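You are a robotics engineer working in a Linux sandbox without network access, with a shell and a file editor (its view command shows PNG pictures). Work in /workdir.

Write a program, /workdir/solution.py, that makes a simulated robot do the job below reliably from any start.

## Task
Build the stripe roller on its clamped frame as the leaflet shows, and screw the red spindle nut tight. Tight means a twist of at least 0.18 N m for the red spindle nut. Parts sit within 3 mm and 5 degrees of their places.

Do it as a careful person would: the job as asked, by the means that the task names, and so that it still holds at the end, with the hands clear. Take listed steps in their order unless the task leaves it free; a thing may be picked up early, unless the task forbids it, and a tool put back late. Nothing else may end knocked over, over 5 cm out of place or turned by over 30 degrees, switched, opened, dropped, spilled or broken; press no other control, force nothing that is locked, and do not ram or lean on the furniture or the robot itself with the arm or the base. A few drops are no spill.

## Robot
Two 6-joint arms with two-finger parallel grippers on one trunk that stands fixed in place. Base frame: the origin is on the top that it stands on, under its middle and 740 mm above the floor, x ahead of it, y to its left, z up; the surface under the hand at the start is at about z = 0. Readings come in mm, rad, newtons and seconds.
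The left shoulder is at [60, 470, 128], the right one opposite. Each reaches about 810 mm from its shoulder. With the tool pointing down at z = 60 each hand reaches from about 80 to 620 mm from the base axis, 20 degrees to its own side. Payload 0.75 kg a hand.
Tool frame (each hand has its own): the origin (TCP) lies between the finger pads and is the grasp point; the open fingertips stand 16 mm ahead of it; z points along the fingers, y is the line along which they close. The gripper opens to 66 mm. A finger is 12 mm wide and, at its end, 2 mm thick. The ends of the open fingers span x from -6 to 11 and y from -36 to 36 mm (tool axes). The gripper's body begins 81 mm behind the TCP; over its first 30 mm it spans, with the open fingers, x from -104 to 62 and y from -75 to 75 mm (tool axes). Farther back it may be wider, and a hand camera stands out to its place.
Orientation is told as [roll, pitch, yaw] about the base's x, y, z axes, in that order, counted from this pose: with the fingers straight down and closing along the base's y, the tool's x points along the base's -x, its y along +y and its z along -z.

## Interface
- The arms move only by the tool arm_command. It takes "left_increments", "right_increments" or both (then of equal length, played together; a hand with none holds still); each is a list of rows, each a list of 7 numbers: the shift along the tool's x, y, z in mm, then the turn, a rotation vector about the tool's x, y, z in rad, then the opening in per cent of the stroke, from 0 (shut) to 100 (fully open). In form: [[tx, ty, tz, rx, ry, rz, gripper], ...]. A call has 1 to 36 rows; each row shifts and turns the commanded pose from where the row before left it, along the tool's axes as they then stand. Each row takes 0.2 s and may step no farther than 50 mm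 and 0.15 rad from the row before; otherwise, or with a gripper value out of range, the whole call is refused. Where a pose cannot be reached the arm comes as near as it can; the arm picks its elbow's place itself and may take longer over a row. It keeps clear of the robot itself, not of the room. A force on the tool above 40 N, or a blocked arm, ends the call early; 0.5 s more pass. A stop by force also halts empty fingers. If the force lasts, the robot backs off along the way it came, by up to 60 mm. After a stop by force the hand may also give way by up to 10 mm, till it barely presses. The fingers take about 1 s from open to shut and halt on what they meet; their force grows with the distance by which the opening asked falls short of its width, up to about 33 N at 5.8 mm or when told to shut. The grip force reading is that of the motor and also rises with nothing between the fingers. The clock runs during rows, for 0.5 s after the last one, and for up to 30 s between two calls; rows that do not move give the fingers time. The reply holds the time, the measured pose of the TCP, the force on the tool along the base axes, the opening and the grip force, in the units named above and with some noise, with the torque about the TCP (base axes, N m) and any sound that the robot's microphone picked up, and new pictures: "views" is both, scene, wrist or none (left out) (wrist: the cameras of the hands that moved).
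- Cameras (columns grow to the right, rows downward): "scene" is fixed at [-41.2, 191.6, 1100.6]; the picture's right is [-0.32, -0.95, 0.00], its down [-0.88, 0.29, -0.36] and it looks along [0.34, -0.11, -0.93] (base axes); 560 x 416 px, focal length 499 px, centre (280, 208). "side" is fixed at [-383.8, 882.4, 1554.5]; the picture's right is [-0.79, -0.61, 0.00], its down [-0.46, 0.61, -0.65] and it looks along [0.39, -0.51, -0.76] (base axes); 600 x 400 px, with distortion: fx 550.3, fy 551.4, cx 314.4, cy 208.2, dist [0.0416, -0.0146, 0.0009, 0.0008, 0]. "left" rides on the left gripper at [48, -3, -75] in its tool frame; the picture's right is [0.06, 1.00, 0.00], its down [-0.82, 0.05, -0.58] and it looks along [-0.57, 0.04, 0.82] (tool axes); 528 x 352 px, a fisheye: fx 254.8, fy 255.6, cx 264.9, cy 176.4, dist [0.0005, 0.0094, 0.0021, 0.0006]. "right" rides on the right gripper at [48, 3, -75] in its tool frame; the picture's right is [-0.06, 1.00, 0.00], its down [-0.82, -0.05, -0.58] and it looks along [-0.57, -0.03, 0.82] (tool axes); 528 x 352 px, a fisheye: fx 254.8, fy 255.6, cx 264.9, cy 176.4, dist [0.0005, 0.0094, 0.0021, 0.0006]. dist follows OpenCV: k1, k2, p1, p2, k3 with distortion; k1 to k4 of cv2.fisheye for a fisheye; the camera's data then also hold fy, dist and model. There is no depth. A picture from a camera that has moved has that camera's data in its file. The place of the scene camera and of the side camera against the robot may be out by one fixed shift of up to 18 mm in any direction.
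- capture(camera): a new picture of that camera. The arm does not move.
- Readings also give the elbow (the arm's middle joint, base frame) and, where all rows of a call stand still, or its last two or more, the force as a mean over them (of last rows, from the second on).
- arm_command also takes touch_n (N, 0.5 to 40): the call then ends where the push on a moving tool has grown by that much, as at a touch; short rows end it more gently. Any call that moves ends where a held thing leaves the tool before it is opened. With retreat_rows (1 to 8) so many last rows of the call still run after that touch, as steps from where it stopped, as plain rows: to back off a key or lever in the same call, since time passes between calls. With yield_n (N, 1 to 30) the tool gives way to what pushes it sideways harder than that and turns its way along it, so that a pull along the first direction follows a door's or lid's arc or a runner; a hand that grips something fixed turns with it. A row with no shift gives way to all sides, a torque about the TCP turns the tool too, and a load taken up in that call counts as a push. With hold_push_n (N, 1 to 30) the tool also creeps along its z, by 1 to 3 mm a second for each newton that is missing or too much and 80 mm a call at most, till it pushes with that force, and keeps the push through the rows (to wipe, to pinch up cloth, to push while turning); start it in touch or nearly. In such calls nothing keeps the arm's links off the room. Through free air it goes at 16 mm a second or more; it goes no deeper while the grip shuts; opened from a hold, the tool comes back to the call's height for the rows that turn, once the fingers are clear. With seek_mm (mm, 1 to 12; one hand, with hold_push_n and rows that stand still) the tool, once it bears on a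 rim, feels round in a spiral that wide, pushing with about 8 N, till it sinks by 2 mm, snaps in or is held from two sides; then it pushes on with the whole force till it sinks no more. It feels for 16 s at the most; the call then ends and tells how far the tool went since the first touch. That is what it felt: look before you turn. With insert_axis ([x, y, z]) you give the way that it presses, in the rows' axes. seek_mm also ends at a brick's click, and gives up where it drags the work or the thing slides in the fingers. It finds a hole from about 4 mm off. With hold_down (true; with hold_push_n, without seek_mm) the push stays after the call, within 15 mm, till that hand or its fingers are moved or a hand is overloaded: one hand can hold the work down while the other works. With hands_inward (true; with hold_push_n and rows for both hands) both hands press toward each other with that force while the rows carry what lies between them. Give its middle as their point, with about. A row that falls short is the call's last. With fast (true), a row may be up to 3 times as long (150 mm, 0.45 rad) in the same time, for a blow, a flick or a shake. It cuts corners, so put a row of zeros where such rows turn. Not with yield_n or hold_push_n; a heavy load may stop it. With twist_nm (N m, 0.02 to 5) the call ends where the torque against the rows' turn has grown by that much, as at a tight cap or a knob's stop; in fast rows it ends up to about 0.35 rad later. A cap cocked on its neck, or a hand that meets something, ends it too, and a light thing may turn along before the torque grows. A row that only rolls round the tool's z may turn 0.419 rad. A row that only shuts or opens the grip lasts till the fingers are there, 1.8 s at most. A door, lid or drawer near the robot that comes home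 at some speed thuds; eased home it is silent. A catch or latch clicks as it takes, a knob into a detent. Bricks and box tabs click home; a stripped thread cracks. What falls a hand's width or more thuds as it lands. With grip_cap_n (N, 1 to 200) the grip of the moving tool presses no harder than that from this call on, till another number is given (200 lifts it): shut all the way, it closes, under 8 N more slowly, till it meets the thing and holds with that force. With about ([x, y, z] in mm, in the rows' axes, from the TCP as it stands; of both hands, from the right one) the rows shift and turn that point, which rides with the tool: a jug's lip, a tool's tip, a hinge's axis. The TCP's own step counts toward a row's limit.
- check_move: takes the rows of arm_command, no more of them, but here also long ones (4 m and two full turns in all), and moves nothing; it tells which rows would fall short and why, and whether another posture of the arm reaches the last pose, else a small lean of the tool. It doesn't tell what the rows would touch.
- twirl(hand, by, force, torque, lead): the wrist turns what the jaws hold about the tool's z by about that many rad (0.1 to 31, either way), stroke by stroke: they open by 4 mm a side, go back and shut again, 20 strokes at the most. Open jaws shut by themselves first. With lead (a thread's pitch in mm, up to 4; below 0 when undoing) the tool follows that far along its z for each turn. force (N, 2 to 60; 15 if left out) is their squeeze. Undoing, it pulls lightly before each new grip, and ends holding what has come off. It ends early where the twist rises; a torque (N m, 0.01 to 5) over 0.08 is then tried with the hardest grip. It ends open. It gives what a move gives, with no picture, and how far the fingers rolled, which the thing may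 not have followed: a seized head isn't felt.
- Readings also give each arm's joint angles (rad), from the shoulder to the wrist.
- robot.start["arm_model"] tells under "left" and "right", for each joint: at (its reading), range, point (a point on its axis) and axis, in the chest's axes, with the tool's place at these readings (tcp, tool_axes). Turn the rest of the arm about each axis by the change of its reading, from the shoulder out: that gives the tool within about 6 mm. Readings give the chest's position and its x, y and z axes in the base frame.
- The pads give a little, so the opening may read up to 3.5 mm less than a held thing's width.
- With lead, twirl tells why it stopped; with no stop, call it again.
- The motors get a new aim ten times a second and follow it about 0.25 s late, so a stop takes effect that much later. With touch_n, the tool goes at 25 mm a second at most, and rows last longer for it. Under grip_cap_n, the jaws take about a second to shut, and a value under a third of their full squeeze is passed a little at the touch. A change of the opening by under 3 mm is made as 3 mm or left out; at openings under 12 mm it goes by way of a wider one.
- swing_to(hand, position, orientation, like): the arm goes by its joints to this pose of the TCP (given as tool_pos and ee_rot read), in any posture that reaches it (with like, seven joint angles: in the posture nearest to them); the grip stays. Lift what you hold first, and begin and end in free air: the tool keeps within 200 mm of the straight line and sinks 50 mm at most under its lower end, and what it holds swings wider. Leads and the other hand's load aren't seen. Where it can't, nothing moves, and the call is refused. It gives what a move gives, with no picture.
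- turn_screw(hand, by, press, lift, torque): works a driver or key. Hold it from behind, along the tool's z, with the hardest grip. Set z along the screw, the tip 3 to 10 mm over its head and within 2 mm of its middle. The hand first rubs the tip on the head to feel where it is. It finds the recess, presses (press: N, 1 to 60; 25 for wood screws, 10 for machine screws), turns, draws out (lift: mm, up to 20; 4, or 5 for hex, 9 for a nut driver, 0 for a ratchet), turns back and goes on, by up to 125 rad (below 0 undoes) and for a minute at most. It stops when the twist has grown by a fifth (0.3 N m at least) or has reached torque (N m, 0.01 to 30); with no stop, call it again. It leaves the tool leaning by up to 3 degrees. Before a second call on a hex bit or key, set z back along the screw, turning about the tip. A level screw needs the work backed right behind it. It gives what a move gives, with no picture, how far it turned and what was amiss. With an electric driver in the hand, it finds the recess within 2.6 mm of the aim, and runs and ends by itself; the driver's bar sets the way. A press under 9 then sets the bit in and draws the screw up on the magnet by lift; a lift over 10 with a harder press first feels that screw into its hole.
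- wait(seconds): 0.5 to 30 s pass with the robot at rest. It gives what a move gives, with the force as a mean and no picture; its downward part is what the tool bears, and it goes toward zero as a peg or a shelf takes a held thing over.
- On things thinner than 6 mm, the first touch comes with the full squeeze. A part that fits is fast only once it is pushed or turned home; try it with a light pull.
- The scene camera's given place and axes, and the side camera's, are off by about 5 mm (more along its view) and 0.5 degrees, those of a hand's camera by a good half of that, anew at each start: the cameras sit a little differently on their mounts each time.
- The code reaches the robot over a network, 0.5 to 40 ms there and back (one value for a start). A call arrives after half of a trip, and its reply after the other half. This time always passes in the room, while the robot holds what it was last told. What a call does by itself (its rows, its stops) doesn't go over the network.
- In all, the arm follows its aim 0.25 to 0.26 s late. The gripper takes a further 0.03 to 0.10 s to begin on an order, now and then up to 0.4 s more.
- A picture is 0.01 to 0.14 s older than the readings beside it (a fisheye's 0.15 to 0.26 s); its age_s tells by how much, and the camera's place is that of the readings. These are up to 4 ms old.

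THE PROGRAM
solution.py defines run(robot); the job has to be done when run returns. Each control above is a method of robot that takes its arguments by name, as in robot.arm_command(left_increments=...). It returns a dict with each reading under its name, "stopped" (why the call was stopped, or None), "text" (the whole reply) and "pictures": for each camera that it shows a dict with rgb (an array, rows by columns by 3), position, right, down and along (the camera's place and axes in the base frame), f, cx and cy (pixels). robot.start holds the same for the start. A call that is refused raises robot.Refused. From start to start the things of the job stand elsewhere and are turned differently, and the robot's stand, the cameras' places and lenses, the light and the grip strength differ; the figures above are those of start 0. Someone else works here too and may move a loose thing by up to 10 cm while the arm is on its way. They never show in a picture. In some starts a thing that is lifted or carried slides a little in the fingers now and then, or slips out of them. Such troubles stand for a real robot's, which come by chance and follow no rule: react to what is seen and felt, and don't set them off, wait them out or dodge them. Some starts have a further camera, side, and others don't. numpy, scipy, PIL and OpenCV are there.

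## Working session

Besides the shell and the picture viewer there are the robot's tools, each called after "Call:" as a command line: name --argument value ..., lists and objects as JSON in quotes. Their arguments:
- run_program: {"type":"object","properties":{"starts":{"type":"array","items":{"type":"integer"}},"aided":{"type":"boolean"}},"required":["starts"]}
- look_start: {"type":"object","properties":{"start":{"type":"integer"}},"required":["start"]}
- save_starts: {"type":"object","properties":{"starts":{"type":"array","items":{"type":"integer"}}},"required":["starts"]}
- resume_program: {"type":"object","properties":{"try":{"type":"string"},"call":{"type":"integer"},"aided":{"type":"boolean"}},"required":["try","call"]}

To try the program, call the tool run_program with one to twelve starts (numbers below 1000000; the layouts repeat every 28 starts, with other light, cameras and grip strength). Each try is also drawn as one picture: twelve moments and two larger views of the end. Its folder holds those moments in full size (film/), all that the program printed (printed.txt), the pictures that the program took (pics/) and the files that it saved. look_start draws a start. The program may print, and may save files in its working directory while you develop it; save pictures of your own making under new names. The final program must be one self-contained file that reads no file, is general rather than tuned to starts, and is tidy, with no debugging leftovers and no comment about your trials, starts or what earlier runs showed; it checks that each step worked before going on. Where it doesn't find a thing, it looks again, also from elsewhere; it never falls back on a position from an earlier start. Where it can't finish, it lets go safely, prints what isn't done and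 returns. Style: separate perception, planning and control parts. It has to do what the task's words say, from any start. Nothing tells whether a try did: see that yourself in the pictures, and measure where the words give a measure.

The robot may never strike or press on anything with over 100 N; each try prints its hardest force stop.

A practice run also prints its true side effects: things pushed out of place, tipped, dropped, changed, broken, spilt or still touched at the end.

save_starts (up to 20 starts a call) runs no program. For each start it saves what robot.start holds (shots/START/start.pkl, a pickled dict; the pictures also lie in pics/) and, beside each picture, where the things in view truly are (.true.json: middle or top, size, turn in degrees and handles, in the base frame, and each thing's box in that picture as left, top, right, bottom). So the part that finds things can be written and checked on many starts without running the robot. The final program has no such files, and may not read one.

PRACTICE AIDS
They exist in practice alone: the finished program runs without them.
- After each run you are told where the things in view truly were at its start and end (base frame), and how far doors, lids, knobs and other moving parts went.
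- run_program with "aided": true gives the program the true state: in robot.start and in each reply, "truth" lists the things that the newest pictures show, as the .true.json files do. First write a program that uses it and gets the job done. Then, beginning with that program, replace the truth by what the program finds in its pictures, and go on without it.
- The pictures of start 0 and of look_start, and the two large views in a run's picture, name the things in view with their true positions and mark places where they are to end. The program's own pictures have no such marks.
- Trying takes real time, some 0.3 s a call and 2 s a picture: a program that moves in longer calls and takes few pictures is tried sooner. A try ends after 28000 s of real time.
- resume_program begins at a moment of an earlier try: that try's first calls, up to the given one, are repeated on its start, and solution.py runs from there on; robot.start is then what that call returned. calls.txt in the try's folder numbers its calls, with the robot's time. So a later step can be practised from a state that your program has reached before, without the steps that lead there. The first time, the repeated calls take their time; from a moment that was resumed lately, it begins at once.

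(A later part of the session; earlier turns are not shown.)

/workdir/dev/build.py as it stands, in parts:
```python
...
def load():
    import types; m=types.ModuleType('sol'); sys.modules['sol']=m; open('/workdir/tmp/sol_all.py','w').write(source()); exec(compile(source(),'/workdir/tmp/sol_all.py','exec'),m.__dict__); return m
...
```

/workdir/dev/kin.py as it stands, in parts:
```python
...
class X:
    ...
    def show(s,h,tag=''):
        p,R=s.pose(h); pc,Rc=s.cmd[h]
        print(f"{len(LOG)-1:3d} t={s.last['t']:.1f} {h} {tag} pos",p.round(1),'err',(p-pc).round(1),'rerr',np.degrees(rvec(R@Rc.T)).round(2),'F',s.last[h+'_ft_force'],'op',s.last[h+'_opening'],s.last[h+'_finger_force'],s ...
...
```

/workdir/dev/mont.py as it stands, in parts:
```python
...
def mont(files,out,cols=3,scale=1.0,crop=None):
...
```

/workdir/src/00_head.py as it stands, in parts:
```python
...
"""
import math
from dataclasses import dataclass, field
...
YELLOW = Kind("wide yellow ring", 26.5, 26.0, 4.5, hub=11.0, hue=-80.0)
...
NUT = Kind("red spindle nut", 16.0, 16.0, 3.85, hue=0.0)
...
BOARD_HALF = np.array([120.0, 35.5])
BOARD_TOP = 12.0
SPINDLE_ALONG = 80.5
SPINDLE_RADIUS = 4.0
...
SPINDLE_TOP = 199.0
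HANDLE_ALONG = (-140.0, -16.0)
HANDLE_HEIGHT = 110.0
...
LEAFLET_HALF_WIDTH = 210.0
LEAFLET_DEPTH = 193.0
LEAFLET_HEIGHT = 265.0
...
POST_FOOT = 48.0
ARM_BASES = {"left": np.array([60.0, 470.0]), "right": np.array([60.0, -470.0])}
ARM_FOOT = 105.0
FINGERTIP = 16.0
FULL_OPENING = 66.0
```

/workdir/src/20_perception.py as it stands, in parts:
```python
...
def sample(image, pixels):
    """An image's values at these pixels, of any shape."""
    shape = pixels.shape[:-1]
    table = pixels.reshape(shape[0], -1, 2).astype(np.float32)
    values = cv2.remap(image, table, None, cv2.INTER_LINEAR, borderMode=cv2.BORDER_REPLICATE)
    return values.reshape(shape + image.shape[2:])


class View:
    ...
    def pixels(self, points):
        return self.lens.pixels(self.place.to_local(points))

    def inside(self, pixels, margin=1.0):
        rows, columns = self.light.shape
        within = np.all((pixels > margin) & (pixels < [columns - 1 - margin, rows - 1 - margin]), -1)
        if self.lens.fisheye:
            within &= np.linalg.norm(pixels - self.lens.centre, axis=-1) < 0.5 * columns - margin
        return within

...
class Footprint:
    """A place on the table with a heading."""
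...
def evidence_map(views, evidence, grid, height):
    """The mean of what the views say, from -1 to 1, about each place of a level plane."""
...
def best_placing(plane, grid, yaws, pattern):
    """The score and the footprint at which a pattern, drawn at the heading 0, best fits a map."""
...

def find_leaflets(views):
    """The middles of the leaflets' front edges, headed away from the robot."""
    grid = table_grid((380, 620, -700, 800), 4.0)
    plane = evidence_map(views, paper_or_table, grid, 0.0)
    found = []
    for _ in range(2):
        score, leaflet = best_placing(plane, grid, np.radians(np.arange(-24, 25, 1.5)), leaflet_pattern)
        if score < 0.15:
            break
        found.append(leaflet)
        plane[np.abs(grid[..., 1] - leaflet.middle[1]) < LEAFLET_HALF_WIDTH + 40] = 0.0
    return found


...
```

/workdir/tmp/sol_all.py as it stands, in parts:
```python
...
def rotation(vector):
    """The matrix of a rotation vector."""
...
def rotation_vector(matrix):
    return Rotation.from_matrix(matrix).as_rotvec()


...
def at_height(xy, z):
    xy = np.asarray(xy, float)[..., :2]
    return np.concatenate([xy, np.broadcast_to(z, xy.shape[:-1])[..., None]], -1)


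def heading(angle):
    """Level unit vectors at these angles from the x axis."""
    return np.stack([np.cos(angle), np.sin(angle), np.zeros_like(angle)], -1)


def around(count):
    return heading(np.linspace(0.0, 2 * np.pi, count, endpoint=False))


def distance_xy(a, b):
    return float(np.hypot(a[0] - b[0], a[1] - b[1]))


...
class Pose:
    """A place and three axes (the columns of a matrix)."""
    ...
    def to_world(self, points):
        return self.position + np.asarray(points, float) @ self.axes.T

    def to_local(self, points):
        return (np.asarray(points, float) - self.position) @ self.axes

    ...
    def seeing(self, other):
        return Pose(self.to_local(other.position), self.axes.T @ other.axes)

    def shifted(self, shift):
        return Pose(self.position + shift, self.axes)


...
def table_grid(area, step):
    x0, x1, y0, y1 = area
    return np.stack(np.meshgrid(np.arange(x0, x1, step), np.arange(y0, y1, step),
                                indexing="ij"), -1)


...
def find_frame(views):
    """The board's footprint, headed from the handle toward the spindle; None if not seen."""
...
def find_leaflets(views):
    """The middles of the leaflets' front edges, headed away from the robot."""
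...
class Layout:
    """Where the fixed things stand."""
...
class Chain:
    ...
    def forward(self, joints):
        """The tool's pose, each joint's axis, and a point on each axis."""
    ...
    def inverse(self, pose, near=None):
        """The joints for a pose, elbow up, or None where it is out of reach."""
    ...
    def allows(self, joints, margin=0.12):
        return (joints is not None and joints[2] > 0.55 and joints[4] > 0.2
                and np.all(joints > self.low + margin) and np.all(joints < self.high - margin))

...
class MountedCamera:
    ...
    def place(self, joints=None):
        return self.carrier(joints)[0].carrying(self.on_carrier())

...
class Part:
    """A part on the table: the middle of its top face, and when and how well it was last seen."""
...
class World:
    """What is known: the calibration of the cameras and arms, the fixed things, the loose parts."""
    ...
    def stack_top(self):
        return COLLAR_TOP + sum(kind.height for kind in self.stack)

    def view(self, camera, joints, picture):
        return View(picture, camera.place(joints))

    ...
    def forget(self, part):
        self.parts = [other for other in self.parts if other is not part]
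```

```bash
cd /workdir; cat > src/40_planning.py <<'E'

# --------------------------------------------------------------------------------------
# Planning
# --------------------------------------------------------------------------------------

TRAVEL_CLEARANCE = 18.0
TRAVEL_HEIGHT = 265.0
HOVER = 42.0
PAD_MIDDLE = 3.0
TABLE_EDGE = -590.0
WALL_AT_MOST = -680.0

# Balls (x, y, z, radius) that cover the hand, in the tool's axes; a finger's y is from its pad.
FINGER_BALLS = np.array([[x, y, z, radius] for xs, y, z, radius in (
    ((1, 6), 1.5, 13, 3), ((0, 7.5), 2.5, 6, 4.5), ((-1, 9), 4, -3, 6), ((-3, 11), 7, -14, 8),
    ((-6, 15), 11, -28, 11), ((-12, 22), 15, -46, 14), ((-6, 14), 18, -66, 15)) for x in xs])
BODY_BALLS = np.array([[x, y, -98, 20] for x in (-13, 14) for y in (-58, -30, 0, 30, 58)] + [
    [54, 0, -82, 13], [38, 0, -85, 10], [-87, -14, -112, 28], [-87, 14, -112, 28], [-52, 0, -122, 18],
    [-5, 0, -135, 36], [-5, 0, -170, 36], [0, 0, -205, 34]], float)
FOREARM = np.linspace(0.0, 0.87, 7)[:, None]
FOREARM_RADII = np.array([45.0, 34, 32, 32, 32, 32, 32])


def tool_axes(yaw, tilt=0.0):
    """Pointing down, turned by yaw; a tilt leans the fingers about the line along which they close."""
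    return rotation(yaw * UP) @ rotation([0.0, -tilt, 0.0]) @ POINTING_DOWN


def hand_balls(opening, load=None):
    """The hand's balls at this opening, with those of a part held at the fingertips."""
    finger = FINGER_BALLS + [0.0, opening / 2, 0.0, 0.0]
    balls = [finger, finger * [1, -1, 1, 1], BODY_BALLS]
    if load:
        rim = around(10) * (load.radius - 4.0) + [PAD_MIDDLE, 0.0, FINGERTIP + fingertip_height(load) - 5.0]
        balls.append(np.column_stack([rim, np.full(len(rim), 5.0)]))
    return np.vstack(balls)


def fingertip_height(kind):
    """How far above a part's underside the fingertips end when they hold it."""
    return max(2.0, 0.5 * kind.height - 3.0)


def outside(*beyond):
    """The distance from a solid, from how far a point lies beyond each pair of its faces."""
    beyond = np.stack(np.broadcast_arrays(*beyond))
    return np.linalg.norm(np.maximum(beyond, 0.0), axis=0) + np.minimum(beyond.max(0), 0.0)


def block(pose, along, half_width, heights):
    def distance(points):
        x, y, z = np.moveaxis(pose.to_local(points), -1, 0)
        return outside(np.maximum(along[0] - x, x - along[1]), np.abs(y) - half_width,
                       np.maximum(heights[0] - z, z - heights[1]))
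    return distance


def column(xy, radius, top):
    return lambda points: outside(np.linalg.norm(points[..., :2] - xy[:2], axis=-1) - radius,
                                  points[..., 2] - top)


def tent(leaflet):
    lean = math.atan2(0.5 * LEAFLET_DEPTH, LEAFLET_HEIGHT)

    def distance(points):
        x, y, z = np.moveaxis(leaflet.pose().to_local(points), -1, 0)
        return outside(z * math.sin(lean) - x * math.cos(lean), np.abs(y) - LEAFLET_HALF_WIDTH - 60.0,
                       z - LEAFLET_HEIGHT)
    return distance


def fixed_obstacles(world, wall):
    """(distance, margin) of each thing that stays where it is."""
    origin = np.zeros(2)
    obstacles = [(lambda points: points[..., 1] - wall, 0.0),
                 (column(origin, POST_FOOT, 25.0), 3.0), (column(origin, 22.0, 2000.0), 8.0)]
    obstacles += [(column(base, ARM_FOOT, 15.0), 0.0) for base in ARM_BASES.values()]
    obstacles += [(column(base, 62.0, 170.0), 4.0) for base in ARM_BASES.values()]
    obstacles += [(tent(leaflet), 8.0) for leaflet in world.layout.leaflets]
    if world.layout.frame:
        frame = world.layout.frame.pose()
        spindle = frame.to_world([SPINDLE_ALONG, 0.0, 0.0])
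        obstacles += [(block(frame, (-BOARD_HALF[0], BOARD_HALF[0]), BOARD_HALF[1], (0, BOARD_TOP)), 3.0),
                      (block(frame, (15, 92), 21.0, (0, 44)), 5.0),
                      (block(frame, (-16, 22), 6.0, (0, 116)), 6.0),
                      (block(frame, (-89, -60), 11.0, (0, 100)), 6.0),
                      (block(frame, HANDLE_ALONG, 15.0, (HANDLE_HEIGHT - 15, HANDLE_HEIGHT + 15)), 6.0),
                      (column(spindle, SPINDLE_RADIUS, SPINDLE_TOP), 6.0),
                      (column(spindle, YELLOW.radius, world.stack_top()), 6.0)]
    return obstacles


class Planner:
    """Finds ways for one arm, in true joint angles, past the things that are known."""

    def __init__(self, world, side, opening=FULL_OPENING, load=None, target=None, wall=TABLE_EDGE):
        self.chain, self.base = world.arms[side].chain, ARM_BASES[side]
        self.inward = -np.sign(self.base[1])
        self.balls = hand_balls(opening, load)
        self.obstacles = fixed_obstacles(world, wall) + [
            (column(part.top, part.kind.radius, part.top[2]), 2.0) for part in world.parts if part is not target]

    def clearances(self, postures):
        """For each posture, the room left to each obstacle; last, the height of the lowest ball."""
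        centres = []
        for joints in postures:
            tool, _, points = self.chain.forward(joints)
            centres.append(np.vstack([tool.to_world(self.balls[:, :3]), points[2] + FOREARM * (points[4] - points[2])]))
        centres, radii = np.array(centres), np.r_[self.balls[:, 3], FOREARM_RADII]
        rooms = [distance(centres) - margin for distance, margin in self.obstacles] + [centres[..., 2] + 1.0]
        return (np.array(rooms) - radii).min(-1).T

    def reach(self, pose, near=None):
        joints = self.chain.inverse(pose, near)
        return joints if self.chain.allows(joints) else None

    def steps(self, start, end, length=26.0, angle=0.125):
        """Postures from start to end, evenly by the joints, so near that each step is one row."""
        poses = [self.chain.pose(start + share * (end - start)) for share in np.linspace(0, 1, 7)]
        moves = [a.seeing(b) for a, b in zip(poses, poses[1:])]
        rows = max(max(np.linalg.norm(move.position) / length, np.linalg.norm(rotation_vector(move.axes)) / angle)
                   for move in moves)
        return np.linspace(start, end, max(1, math.ceil(len(moves) * rows)) + 1)

    def passable(self, start, end):
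        """Whether the way comes no nearer to anything than is safe, or than its own ends are."""
        rooms = self.clearances(self.steps(start, end, 10.0, 0.08))
        needed = np.minimum(np.minimum(rooms[0], rooms[-1]), TRAVEL_CLEARANCE)
        return bool(np.all(rooms >= needed - 1.5))

    def posture(self, radius, bearing, height, roll, tilt=0.0):
        """The joints that put the tool at this radius and bearing (toward the other arm) from the base."""
        yaw = self.inward * bearing
        axes = tool_axes(yaw, tilt) @ rotation(roll * UP)
        return self.reach(Pose(at_height(self.base + radius * heading(yaw)[:2], height), axes))

    def _ways_out(self, joints):
        """Postures above this one, from the nearest to the most open."""
        pose = self.chain.pose(joints)
        outward = pose.position[:2] - self.base
        radius, bearing = np.linalg.norm(outward), self.inward * math.atan2(outward[1], outward[0])
        yield from (self.reach(pose.shifted(rise * UP), joints) for rise in (30.0, 90.0, 180.0))
        for height in (110.0, 190.0, TRAVEL_HEIGHT):
            if height > pose.position[2] - 30:
                yield self.posture(np.clip(radius, 250, 430), max(bearing, 0.0), height, joints[5])
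        yield self.posture(270.0, max(bearing, 0.2), TRAVEL_HEIGHT + 20, joints[5])
        yield self.posture(300.0, 0.7, TRAVEL_HEIGHT + 20, joints[5])

    def route(self, start, end):
        """The shortest passable chain of postures from start to end, or None."""
        if self.passable(start, end):
            return [start, end]
        stops = [joints for ends in (start, end) for joints in self._ways_out(ends) if joints is not None]
        least = np.minimum(self.clearances([start, end]).min(0) - 1.5, TRAVEL_CLEARANCE).clip(max=0.0)
        stops = [start, end] + [joints for joints in stops if np.all(self.clearances([joints]) >= least)]
        tips = np.array([np.r_[self.chain.pose(joints).position, 60 * joints] for joints in stops])
        lengths = np.linalg.norm(tips[:, None] - tips, axis=-1) + 20.0
        queue, settled = [(0.0, [0])], set()
        while queue:
            length, way = heapq.heappop(queue)
            here = way[-1]
            if here in settled or (len(way) > 1 and not self.passable(stops[way[-2]], stops[here])):
                continue
            if here == 1:
                return [stops[i] for i in way]
            settled.add(here)
            for onward in set(range(len(stops))) - settled:
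                heapq.heappush(queue, (length + lengths[here, onward], way + [onward]))
        return None


@dataclass
class Grasp:
    """How one hand takes a part that stands on the table, or sets it down."""
    side: str
    kind: Kind
    axes: np.ndarray
    tilt: float
    opening: float
    wall: float
    joints: np.ndarray = None
    room: float = 0.0

    def pose(self, xy, rise=0.0):
        """The tool's pose for a part at this place, or so much above it."""
        pad = 0.0 if self.kind is NUT else PAD_MIDDLE
        corners = FINGER_OUTLINE[1:3] * [1, 0, 1] @ self.axes.T
        height = fingertip_height(self.kind) * math.cos(self.tilt) - corners[:, 2].min()
        middle = self.axes @ [pad, 0.0, FINGERTIP - 0.5 * self.kind.height]
        return Pose(at_height(xy[:2] - middle[:2], height + rise), self.axes)


def find_grasp(world, side, kind, xy, tilts, target=None, wall=TABLE_EDGE, roll=0.0):
    """The grasp with the most room, and the least turning from this roll, or None."""
    outward = xy[:2] - ARM_BASES[side]
    bearing = math.atan2(outward[1], outward[0])
    for spare in (22.0, 12.0):
        opening = min(FULL_OPENING, 2 * kind.radius + spare)
        planner = Planner(world, side, opening, target=target, wall=wall)
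        best, best_score = None, -np.inf
        for tilt, turn in itertools.product(tilts, np.radians(np.arange(-160, 161, 10))):
            grasp = Grasp(side, kind, tool_axes(bearing - turn, tilt), tilt, opening, wall)
            low = planner.reach(grasp.pose(xy))
            high = None if low is None else planner.reach(grasp.pose(xy, HOVER), low)
            if high is None:
                continue
            rooms = planner.clearances(np.linspace(low, high, 4))
            body = planner.chain.pose(low).to_world(BODY_BALLS[:, :3])[:, 2] - BODY_BALLS[:, 3]
            grasp.joints, grasp.room = high, min(rooms[:, :-1].min(), body.min() - 12.0)
            score = min(grasp.room, 15.0) - 2.0 * abs(high[5] - roll) - 20.0 * abs(tilt)
            if grasp.room > 0 and score > best_score:
                best, best_score = grasp, score
        if best:
            return best
    return None


UPRIGHT = (0.0,)
LEANING = (-0.6, -0.4, -0.2, 0.2, 0.4, 0.6)


def choose_grasp(world, part, roll=0.0):
    """The right hand upright if it can; else any grasp that can bring the part to a better place."""
    for wall in np.arange(TABLE_EDGE, WALL_AT_MOST - 1, -15.0):
        for side, tilts in (("right", UPRIGHT), ("left", UPRIGHT), ("right", LEANING), ("left", LEANING)):
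            if distance_xy(part.top, ARM_BASES[side]) < 720:
                grasp = find_grasp(world, side, part.kind, part.top, tilts, part, wall, roll)
                if grasp:
                    return grasp
    return None


def find_free_spot(world, grasp, near, is_bare):
    """A bare place where this hand can set its part down and the right hand can take it upright."""
    spots = table_grid((130, 400, -500, 130), 20.0).reshape(-1, 2)
    things = Planner(world, "right").obstacles
    room = np.min([distance(at_height(spots, 10.0)) for distance, _ in things], 0) - grasp.kind.radius
    reaches = [np.linalg.norm(spots - ARM_BASES[side], axis=-1) for side in ("right", grasp.side)]
    costs = 0.1 * np.linalg.norm(spots - near[:2], axis=-1) - np.minimum(room, 45.0)
    costs += sum(np.maximum(np.abs(reach - 380.0) - 130.0, 0.0) for reach in reaches)
    for index in [i for i in np.argsort(costs) if room[i] > 12.0 and is_bare(spots[i])][:25]:
        upright = find_grasp(world, "right", grasp.kind, spots[index], UPRIGHT)
        setting = upright and find_grasp(world, grasp.side, grasp.kind, spots[index], (grasp.tilt,),
                                         roll=grasp.joints[5])
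        if setting:
            return spots[index], setting
    return None
E
sed -i 's/^import math$/import heapq\nimport itertools\nimport math/' src/00_head.py
cat > dev/t_plan.py <<'E'
import sys,pickle,json,time,glob,numpy as np; sys.path.insert(0,'/workdir/dev'); import build; S=build.load()
np.set_printoptions(precision=2,suppress=True,linewidth=160)
KN={k.name:k for k in S.KINDS}
def world(n):
    st=pickle.load(open(f'/workdir/shots/{n}/start.pkl','rb')); w=S.World(st)
    v=w.view(w.scene,None,st['pictures']['scene']); w.layout=S.Layout(S.find_frame([v]),S.find_leaflets([v]))
    T={}
    for f in glob.glob(f'/workdir/shots/{n}/pics/*.true.json'):
        for t in json.load(open(f))['things']:
            if t['name'] in KN: T[tuple(t['centre'])]=t
    w.parts=[S.Part(KN[t['name']],np.array([*t['centre'][:2],KN[t['name']].height])) for t in T.values()]
    return w
if __name__=='__main__':
  for n in range(int(sys.argv[1]),int(sys.argv[2])):
    w=world(n); out=[]; t0=time.time()
    sp=w.layout.frame.pose().to_world([S.SPINDLE_ALONG,0,0]); o=sp[:2]-S.ARM_BASES['right']
    over=S.Planner(w,'right').reach(S.Pose(S.at_height(sp,242.),S.tool_axes(np.arctan2(o[1],o[0]))))
    for kind in S.STEPS:
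        c=[p for p in w.parts if p.kind is kind]
        if not c: out.append('missing'); continue
        gs=[(S.choose_grasp(w,p),p) for p in c]
        gs.sort(key=lambda gp:(gp[0] is None, gp[0] and (gp[0].side!='right' or gp[0].tilt!=0)))
        g,p=gs[0]
        if g is None: out.append(f'NONE{p.top[:2]}'); continue
        pl=S.Planner(w,g.side,g.opening,wall=g.wall)
        frm=over if g.side=='right' else pl.posture(240,0,300,0)
        r=pl.route(frm,g.joints)
        w.forget(p)
        s=''
        if g.side!='right' or g.tilt:
            fs=S.find_free_spot(w,g,p.top,lambda xy:True); s=f' {g.side[0].upper()} t{g.tilt} {p.top[:2]}->{fs and fs[0]}'
            r2=fs and S.Planner(w,g.side,2*kind.radius,kind,wall=g.wall).route(g.joints,fs[1].joints)
        else: r2=S.Planner(w,'right',2*kind.radius,kind,wall=g.wall).route(g.joints,over)
        out.append(f"{g.room:.0f}/{r and len(r)}/{r2 and len(r2)}"+s+(f' wall{g.wall}' if g.wall!=-590 else ''))
        w.stack.append(kind)
    print(n,f'{time.time()-t0:.0f}s',' | '.join(out),flush=True)
E
(timeout 500 python3 dev/t_plan.py 0 14 > tmp/p1.txt 2>&1 &) ; timeout 500 python3 dev/t_plan.py 14 28 > tmp/p2.txt 2>&1; sleep 10; cat tmp/p1.txt tmp/p2.txt
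```

```text
0 10s 43/3/3 | 14/4/4 | 35/3/4 | 0/3/None | 39/4/4 | 14/3/3 | 13/3/3 | 61/2/2 L t0.0 [264. 147.]->[190.  20.] | 71/2/4 L t0.0 [384. 147.]->[250.   0.] | 15/3/3
1 11s 11/3/4 | 67/3/3 | 73/4/4 | 11/3/3 | 17/3/3 | 11/3/4 | 28/3/4 | 26/4/4 | 17/2/2 L t0.0 [443.  83.]->[250.   0.] | 28/3/2 R t-0.2 [ 154. -359.]->[ 230. -280.]
2 16s 13/3/3 | 22/4/4 | 16/3/3 | 37/3/3 | 49/2/4 L t0.0 [323.  56.]->[250.   0.] | 18/3/2 R t-0.4 [ 254. -261.]->[ 210. -260.] | 12/4/4 | 16/4/4 | 15/2/3 R t0.2 [435. -11.]->[290. -20.] | 17/3/3
3 17s 17/3/3 | 34/3/3 | 17/3/3 | 31/3/3 | 0/3/4 | 14/3/4 | 21/2/2 R t-0.2 [ 130. -351.]->[ 170. -240.] | 16/2/2 R t0.4 [460.  20.]->[330. -40.] | 3/4/3 | 25/3/3
4 11s 15/4/3 | 27/2/4 | 48/3/2 R t-0.2 [ 112. -309.]->[ 130. -220.] | 8/3/3 | 14/3/3 | 30/2/2 L t0.0 [384.  83.]->[250.   0.] | 75/2/2 L t0.0 [158. 147.]->[150.  20.] | 0/4/4 | 15/3/3 | 2/3/3
5 69s 64/3/3 | 17/4/4 | 14/4/4 | 19/3/4 | 17/2/2 R t-0.4 [469.  40.]->[330. -40.] | 76/2/2 L t0.0 [357.  56.]->[250.   0.] | 48/3/3 | 20/2/4 | 75/3/3 | NONE[ 379. -174.]
6 31s 17/3/4 | 16/3/3 | 41/3/3 | 38/4/4 | 17/3/3 | 44/2/2 L t0.0 [389. 110.]->[250.   0.] | 16/2/2 L t0.6 [481. 108.]->[250.   0.] | 8/3/4 | 18/3/2 R t-0.4 [ 274. -410.]->[ 310. -460.] | 37/2/3
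7 12s 26/3/3 | 12/5/5 | 6/3/4 | 51/3/4 | 20/3/3 | 2/4/4 | 19/3/3 | 33/3/2 L t0.0 [317.  84.]->[250.   0.] | 4/3/3 | 7/4/3 R t0.2 [ 379. -322.]->[ 350. -400.]
8 12s 52/3/3 | 64/4/4 | 4/4/3 | 16/3/3 | 41/4/4 | 19/3/4 | 17/3/2 R t-0.4 [ 261. -164.]->[ 230. -160.] | 75/3/3 | 37/3/3 | 17/3/3
9 13s 18/4/4 | 21/4/4 | 16/3/4 | 55/3/4 | 80/3/3 | 7/2/2 L t0.0 [481. 128.]->[250.   0.] | 15/4/2 R t-0.4 [ 341. -409.]->[ 350. -420.] | 18/3/4 | 25/3/4 | 15/3/2 R t-0.4 [ 277. -393.]->[ 310. -440.]
10 14s 15/3/3 | 51/2/3 | 16/3/4 | 18/3/3 | 80/2/2 L t0.0 [320. 107.]->[130.  40.] | 10/5/2 R t-0.6 [ 332. -431.]->[ 350. -460.] | 75/3/3 | 19/4/4 | 38/3/2 R t-0.2 [ 109. -318.]->[ 170. -240.] | 78/3/3
11 59s 75/3/3 | 24/3/4 | 75/2/2 L t0.0 [296. 179.]->[250.   0.] | 17/3/3 | 28/3/3 | 5/3/4 | NONE[ 353. -274.] | 3/3/4 R t0.6 [ 339. -143.]->[250.   0.] | 18/4/3 | 16/None/2 R t-0.6 [ 228. -360.]->[ 310. -400.]
12 9s 23/3/4 | 19/2/3 | 3/2/3 | 69/2/3 | 3/3/3 | 19/2/2 L t0.0 [409.  48.]->[250.   0.] | 23/3/3 | 9/3/3 | 13/3/3 | 17/3/4
13 13s 27/3/3 | 39/3/4 | 29/2/3 | 35/3/3 | 37/3/3 | 16/3/3 | 16/3/3 | 23/2/2 L t0.0 [437. 146.]->[250.   0.] | 14/2/4 R t0.2 [428. -12.]->[270. -20.] | 7/4/4
14 11s 47/3/4 | 29/2/3 | 14/4/2 R t-0.6 [ 332. -361.]->[ 370. -380.] | 5/3/3 | 17/3/4 | 2/2/3 | 16/2/2 L t0.0 [406. 132.]->[250.   0.] | 64/2/2 L t0.0 [322. 157.]->[250.   0.] | 10/4/3 | 69/3/3
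15 8s 54/3/3 | 30/3/3 | 14/4/4 | 15/3/3 | 13/4/4 | 67/4/4 | 58/2/2 L t0.0 [398. 130.]->[250.   0.] | 13/2/3 | 21/3/4 | 43/2/3
16 12s 34/2/2 L t0.0 [285. 108.]->[190.  20.] | 43/2/3 | 27/3/3 | 16/4/4 | 2/3/3 | 77/2/2 L t0.0 [148. 132.]->[150.  20.] | 2/3/3 | 17/4/4 | 29/3/2 R t-0.2 [  81. -319.]->[ 130. -220.] | 11/4/4
17 12s 9/3/3 | 40/3/3 | 20/3/3 | 65/4/4 | 14/3/4 | 13/3/2 L t0.0 [408.  71.]->[270.   0.] | 17/2/2 L t0.0 [312. 119.]->[270.   0.] | 61/4/4 | 26/2/2 L t0.0 [378. 143.]->[250.   0.] | 78/2/2 L t0.0 [208.  94.]->[190.  20.]
18 8s 16/3/4 | 33/3/3 | 34/3/3 | 77/4/3 | 44/2/2 L t0.0 [383.  31.]->[250.   0.] | 17/3/3 | 3/3/3 | 20/4/3 | 18/3/3 | 3/3/3
19 9s 75/4/3 | 41/2/3 | 36/3/4 | 16/4/4 | 19/4/3 | 18/3/3 | 75/3/3 | 38/3/3 | 27/3/3 | 7/4/3
20 11s 9/3/4 | 26/2/2 L t0.0 [349.  55.]->[150.   0.] | 6/3/3 | 15/3/3 | 24/3/3 | 17/3/3 | 64/4/3 | 9/2/2 L t0.0 [486.  76.]->[250.   0.] | 11/3/4 | 17/4/4
21 21s 14/3/3 | 18/4/3 | 12/3/4 | 16/3/4 | 80/3/3 | 17/3/4 R t-0.4 [ 242. -544.]->[ 310. -500.] | 17/4/4 R t-0.4 [ 261. -407.]->[ 310. -500.] | 23/2/2 L t0.0 [472.  81.]->[250.   0.] | 15/3/3 | 20/5/2 R t-0.6 [ 343. -434.]->[ 350. -460.]
22 13s 18/3/3 | 37/3/3 | 19/3/3 | 45/4/4 | 80/3/3 | 33/3/3 | 17/None/2 R t-0.6 [ 275. -364.]->[ 310. -420.] | 7/3/2 L t0.0 [447. 112.]->[250.   0.] | 10/4/4 | 15/3/3
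23 9s 15/3/4 | 2/3/4 | 15/3/3 | 10/3/4 | 76/2/3 | 36/4/4 | 17/3/3 | 40/2/3 | 15/4/4 | 26/3/2 R t-0.4 [  83. -333.]->[ 130. -220.]
24 142s 16/3/3 | 43/2/2 L t0.0 [324. 106.]->[130.  20.] | 55/3/3 | 42/2/3 | 57/4/4 | 43/3/3 | 6/3/3 | NONE[507.  90.] | 20/3/2 R t-0.4 [ 257. -308.]->[ 230. -280.] | 21/3/3 L t0.0 [410.  45.]->[250.   0.]
25 14s 4/3/None | 16/3/4 | 19/3/3 | 35/3/3 | 63/2/3 L t0.0 [403.  60.]->[130. -20.] | 15/4/3 | 5/3/5 R t-0.2 [ 402. -161.]->[ 230. -200.] | 83/4/4 | 21/3/3 | 17/4/4
26 24s 42/3/3 | 18/2/3 | 14/2/3 | 64/3/3 | 26/2/2 L t0.0 [436.  53.]->[250.   0.] | 20/3/2 R t-0.2 [  91. -328.]->[ 130. -220.] | 75/4/3 | 15/3/4 | 2/4/6 R t0.4 [ 327. -499.]->[ 370. -500.] wall-605.0 | 15/3/3
27 10s 7/3/4 | 32/2/3 | 10/4/4 | 20/3/3 | 21/4/3 | 13/3/3 | 35/4/4 | 27/2/2 L t0.0 [377.  55.]->[150.  20.] | 55/2/2 L t0.0 [359. 153.]->[150.  20.] | 58/4/4
```

```bash
cd /workdir; python3 - <<'E'
import sys; sys.path.insert(0,'dev'); from mont import mont
mont([f'shots/{n}/pics/000_scene.png' for n in (5,11,24,22)],'tmp/m.png',2,1.7,(180,50,540,340))
E
cat > tmp/c2.py <<'E'
import sys; sys.path.insert(0,'/workdir/dev'); from t_plan import *
for n,xy in ((5,(379,-174)),(11,(353,-274)),(24,(507,90))):
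    w=world(n); p=min(w.parts,key=lambda p:S.distance_xy(p.top,xy)); f=w.layout.frame
    print(n,p.kind.name,'frame',f.middle,f.yaw,'local',f.pose().to_local(p.top),[ (l.middle,round(l.yaw,2),l.pose().to_local(p.top)) for l in w.layout.leaflets])
    w.parts=[p]
    for side in('right','left'):
        pl=S.Planner(w,side,min(66,2*p.kind.radius+12),target=p); res=[]
        o=p.top[:2]-S.ARM_BASES[side]; b=np.arctan2(o[1],o[0])
        for tilt in np.arange(-.8,.81,.1):
            for turn in np.radians(np.arange(-160,161,10)):
                g=S.Grasp(side,p.kind,S.tool_axes(b-turn,tilt),tilt,60,-590); lo=pl.reach(g.pose(p.top)); hi=None if lo is None else pl.reach(g.pose(p.top,42),lo)
                if hi is None: continue
                r=pl.clearances(np.linspace(lo,hi,4))[:,:-1].min(0); res.append((r.min().round(1),r.argmin(),round(tilt,1),round(np.degrees(b-turn))))
        print(side,sorted(res)[::-1][:6])
E
python3 tmp/c2.py
```

```text
5 red spindle nut frame [ 334.04 -246.13] 1.5736020331903589 local [ 72.   -45.16  16.  ] [(array([ 524., -204.]), np.float64(0.0), array([-145.,   30.,   16.])), (array([528., 396.]), np.float64(0.0), array([-149., -570.,   16.]))]
right [(np.float64(0.6), np.int64(9), np.float64(0.6), 183), (np.float64(0.1), np.int64(9), np.float64(0.7), 183), (np.float64(-0.3), np.int64(9), np.float64(0.8), 183), (np.float64(-1.3), np.int64(9), np.float64(0.6), 173), (np.float64(-1.8), np.int64(9), np.float64(0.7), 173), (np.float64(-2.2), np.int64(9), np.float64(0.8), 173)]
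left [(np.float64(-23.2), np.int64(15), np.float64(0.8), -84), (np.float64(-28.2), np.int64(15), np.float64(0.8), -74), (np.float64(-28.4), np.int64(15), np.float64(0.7), -74), (np.float64(-29.3), np.int64(15), np.float64(0.7), -54), (np.float64(-30.1), np.int64(15), np.float64(0.8), -54), (np.float64(-30.3), np.int64(10), np.float64(0.8), -44)]
11 short black spacer frame [ 275.59 -205.6 ] 1.5609404187010567 local [-67.63 -78.08  10.  ] [(array([436., -52.]), np.float64(-0.13), array([ -53.31, -230.93,   10.  ])), (array([468., 496.]), np.float64(0.0), array([-115., -770.,   10.]))]
right [(np.float64(-4.7), np.int64(13), np.float64(-0.2), -56), (np.float64(-5.0), np.int64(11), np.float64(0.8), -96), (np.float64(-5.6), np.int64(7), np.float64(0.3), 144), (np.float64(-5.6), np.int64(7), np.float64(-0.8), 84), (np.float64(-5.9), np.int64(7), np.float64(0.3), 134), (np.float64(-6.7), np.int64(13), np.float64(-0.7), 84)]
left []
24 wide yellow ring frame [ 335.74 -203.24] 1.5386583381168362 local [ 298.59 -161.75   26.  ] [(array([528., 520.]), np.float64(0.0), array([ -21., -430.,   26.])), (array([ 492., -148.]), np.float64(0.08), array([ 33.63, 236.09,  26.  ]))]
right [(np.float64(-59.2), np.int64(8), np.float64(0.8), 31), (np.float64(-59.8), np.int64(8), np.float64(-0.8), 211), (np.float64(-63.2), np.int64(8), np.float64(0.8), 41), (np.float64(-64.4), np.int64(8), np.float64(0.8), 51), (np.float64(-64.6), np.int64(8), np.float64(0.7), 51), (np.float64(-66.1), np.int64(8), np.float64(0.8), 61)]
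left [(np.float64(-24.8), np.int64(8), np.float64(0.6), -30), (np.float64(-25.4), np.int64(8), np.float64(0.7), -30), (np.float64(-25.9), np.int64(8), np.float64(0.8), -30), (np.float64(-26.3), np.int64(8), np.float64(0.6), -40), (np.float64(-26.7), np.int64(8), np.float64(0.7), -40), (np.float64(-30.2), np.int64(8), np.float64(0.6), -20)]
```

View /workdir/tmp/m.png

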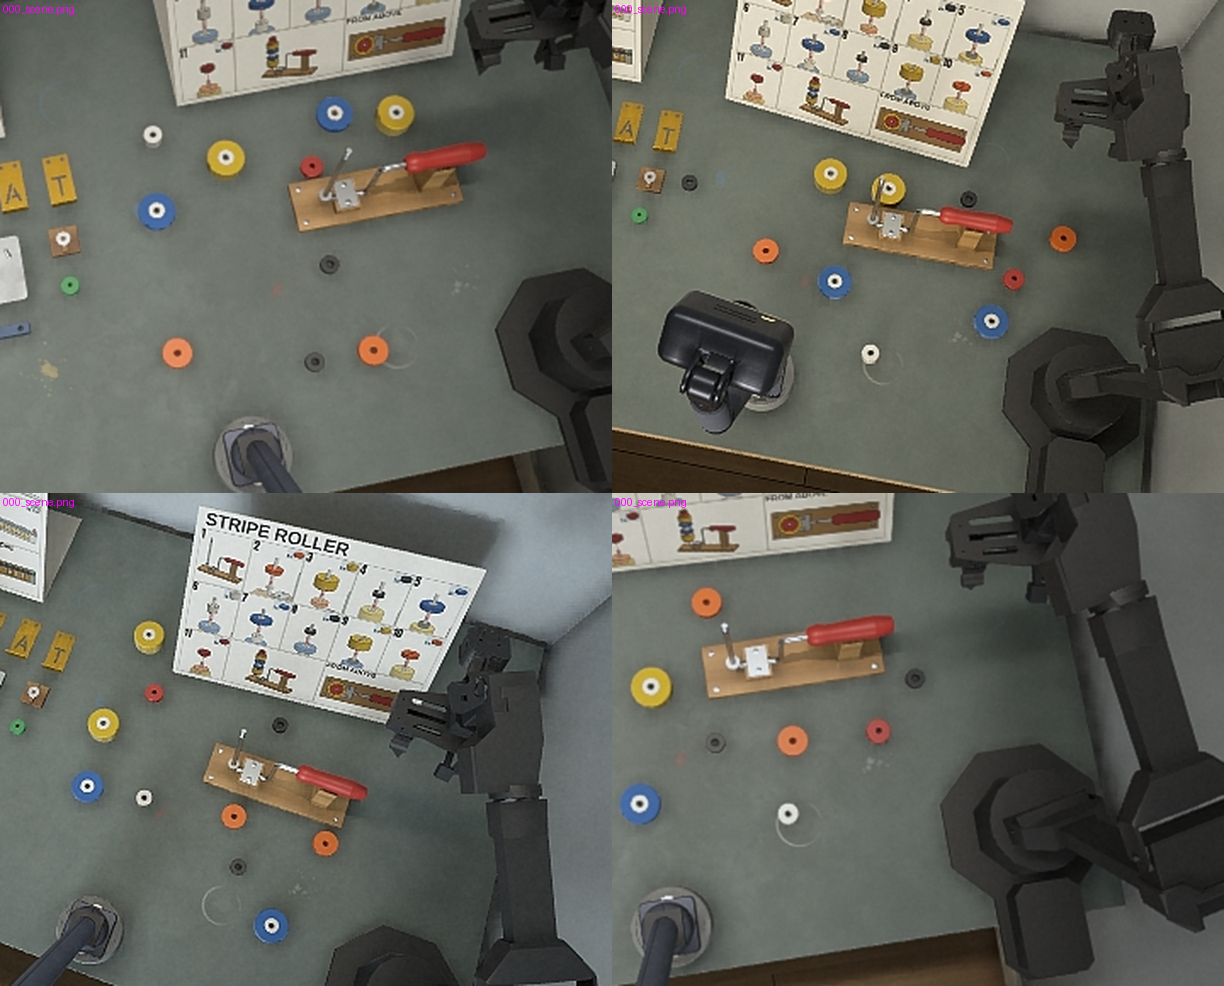

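```bash
cd /workdir; python3 - <<'E'
import re
p='src/20_perception.py'; s=open(p).read()
old=s[s.index('def find_leaflets(views):'):s.index('@dataclass\nclass Layout')]
new='''def slide_to_ends(views, leaflet):
    """The leaflet moved along its front edge to where both slanting sides of its face show."""
    shifts = np.arange(-90.0, 91.0, 1.5)
    slant = np.outer(np.linspace(0.02, 0.5, 24), [0.5 * LEAFLET_DEPTH, 0.0, LEAFLET_HEIGHT])
    score = np.zeros(len(shifts))
    for view, side in itertools.product(views, (-1, 1)):
        inner, outer = (view.pixels(leaflet.pose().to_world(
            slant + np.outer(shifts + side * (LEAFLET_HALF_WIDTH + step), [0, 1, 0])[:, None])) for step in (-4, 4))
        paper = sample(view.light, inner) > view.table_light + 0.2
        step = (sample(view.light, inner) - sample(view.light, outer)).clip(-0.3, 0.3)
        score += (step * paper * view.inside(outer)).mean(1)
    shift = shifts[ndimage.gaussian_filter1d(score, 2.0).argmax()]
    return Footprint(leaflet.pose().to_world([0.0, shift, 0.0])[:2], leaflet.yaw)


def find_leaflets(views):
    """The middles of the leaflets' front edges, headed away from the robot."""
    grid = table_grid((380, 620, -700, 800), 4.0)
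    plane = evidence_map(views, paper_or_table, grid, 0.0)
    found = []
    for _ in range(2):
        score, leaflet = best_placing(plane, grid, np.radians(np.arange(-24, 25, 1.5)), leaflet_pattern)
        if score < 0.15:
            break
        found.append(slide_to_ends(views, leaflet))
        plane[np.abs(grid[..., 1] - found[-1].middle[1]) < LEAFLET_HALF_WIDTH + 40] = 0.0
    return found


'''
open(p,'w').write(s.replace(old,new))
E
cat > dev/t_leaf.py <<'E'
import sys; sys.path.insert(0,'/workdir/dev'); from t_plan import *
import cv2; from mont import mont
ims=[]
for n in map(int,sys.argv[1:]):
    st=pickle.load(open(f'/workdir/shots/{n}/start.pkl','rb')); w=S.World(st)
    v=w.view(w.scene,None,st['pictures']['scene']); im=st['pictures']['scene']['rgb'].copy()
    for l in S.find_leaflets([v]):
        P=np.array([[0,-210,0],[0,210,0],[96.5,210,265],[96.5,-210,265.]])
        cv2.polylines(im,[v.pixels(l.pose().to_world(P)).round().astype(np.int32)],True,(255,0,255),1)
    cv2.putText(im,str(n),(5,20),0,.7,(0,255,0),2); ims.append(im[:270])
mont(ims,'/workdir/tmp/m.png',4,0.75)
E
python3 dev/t_leaf.py $(seq 0 27)
```

```text
(no output)
```

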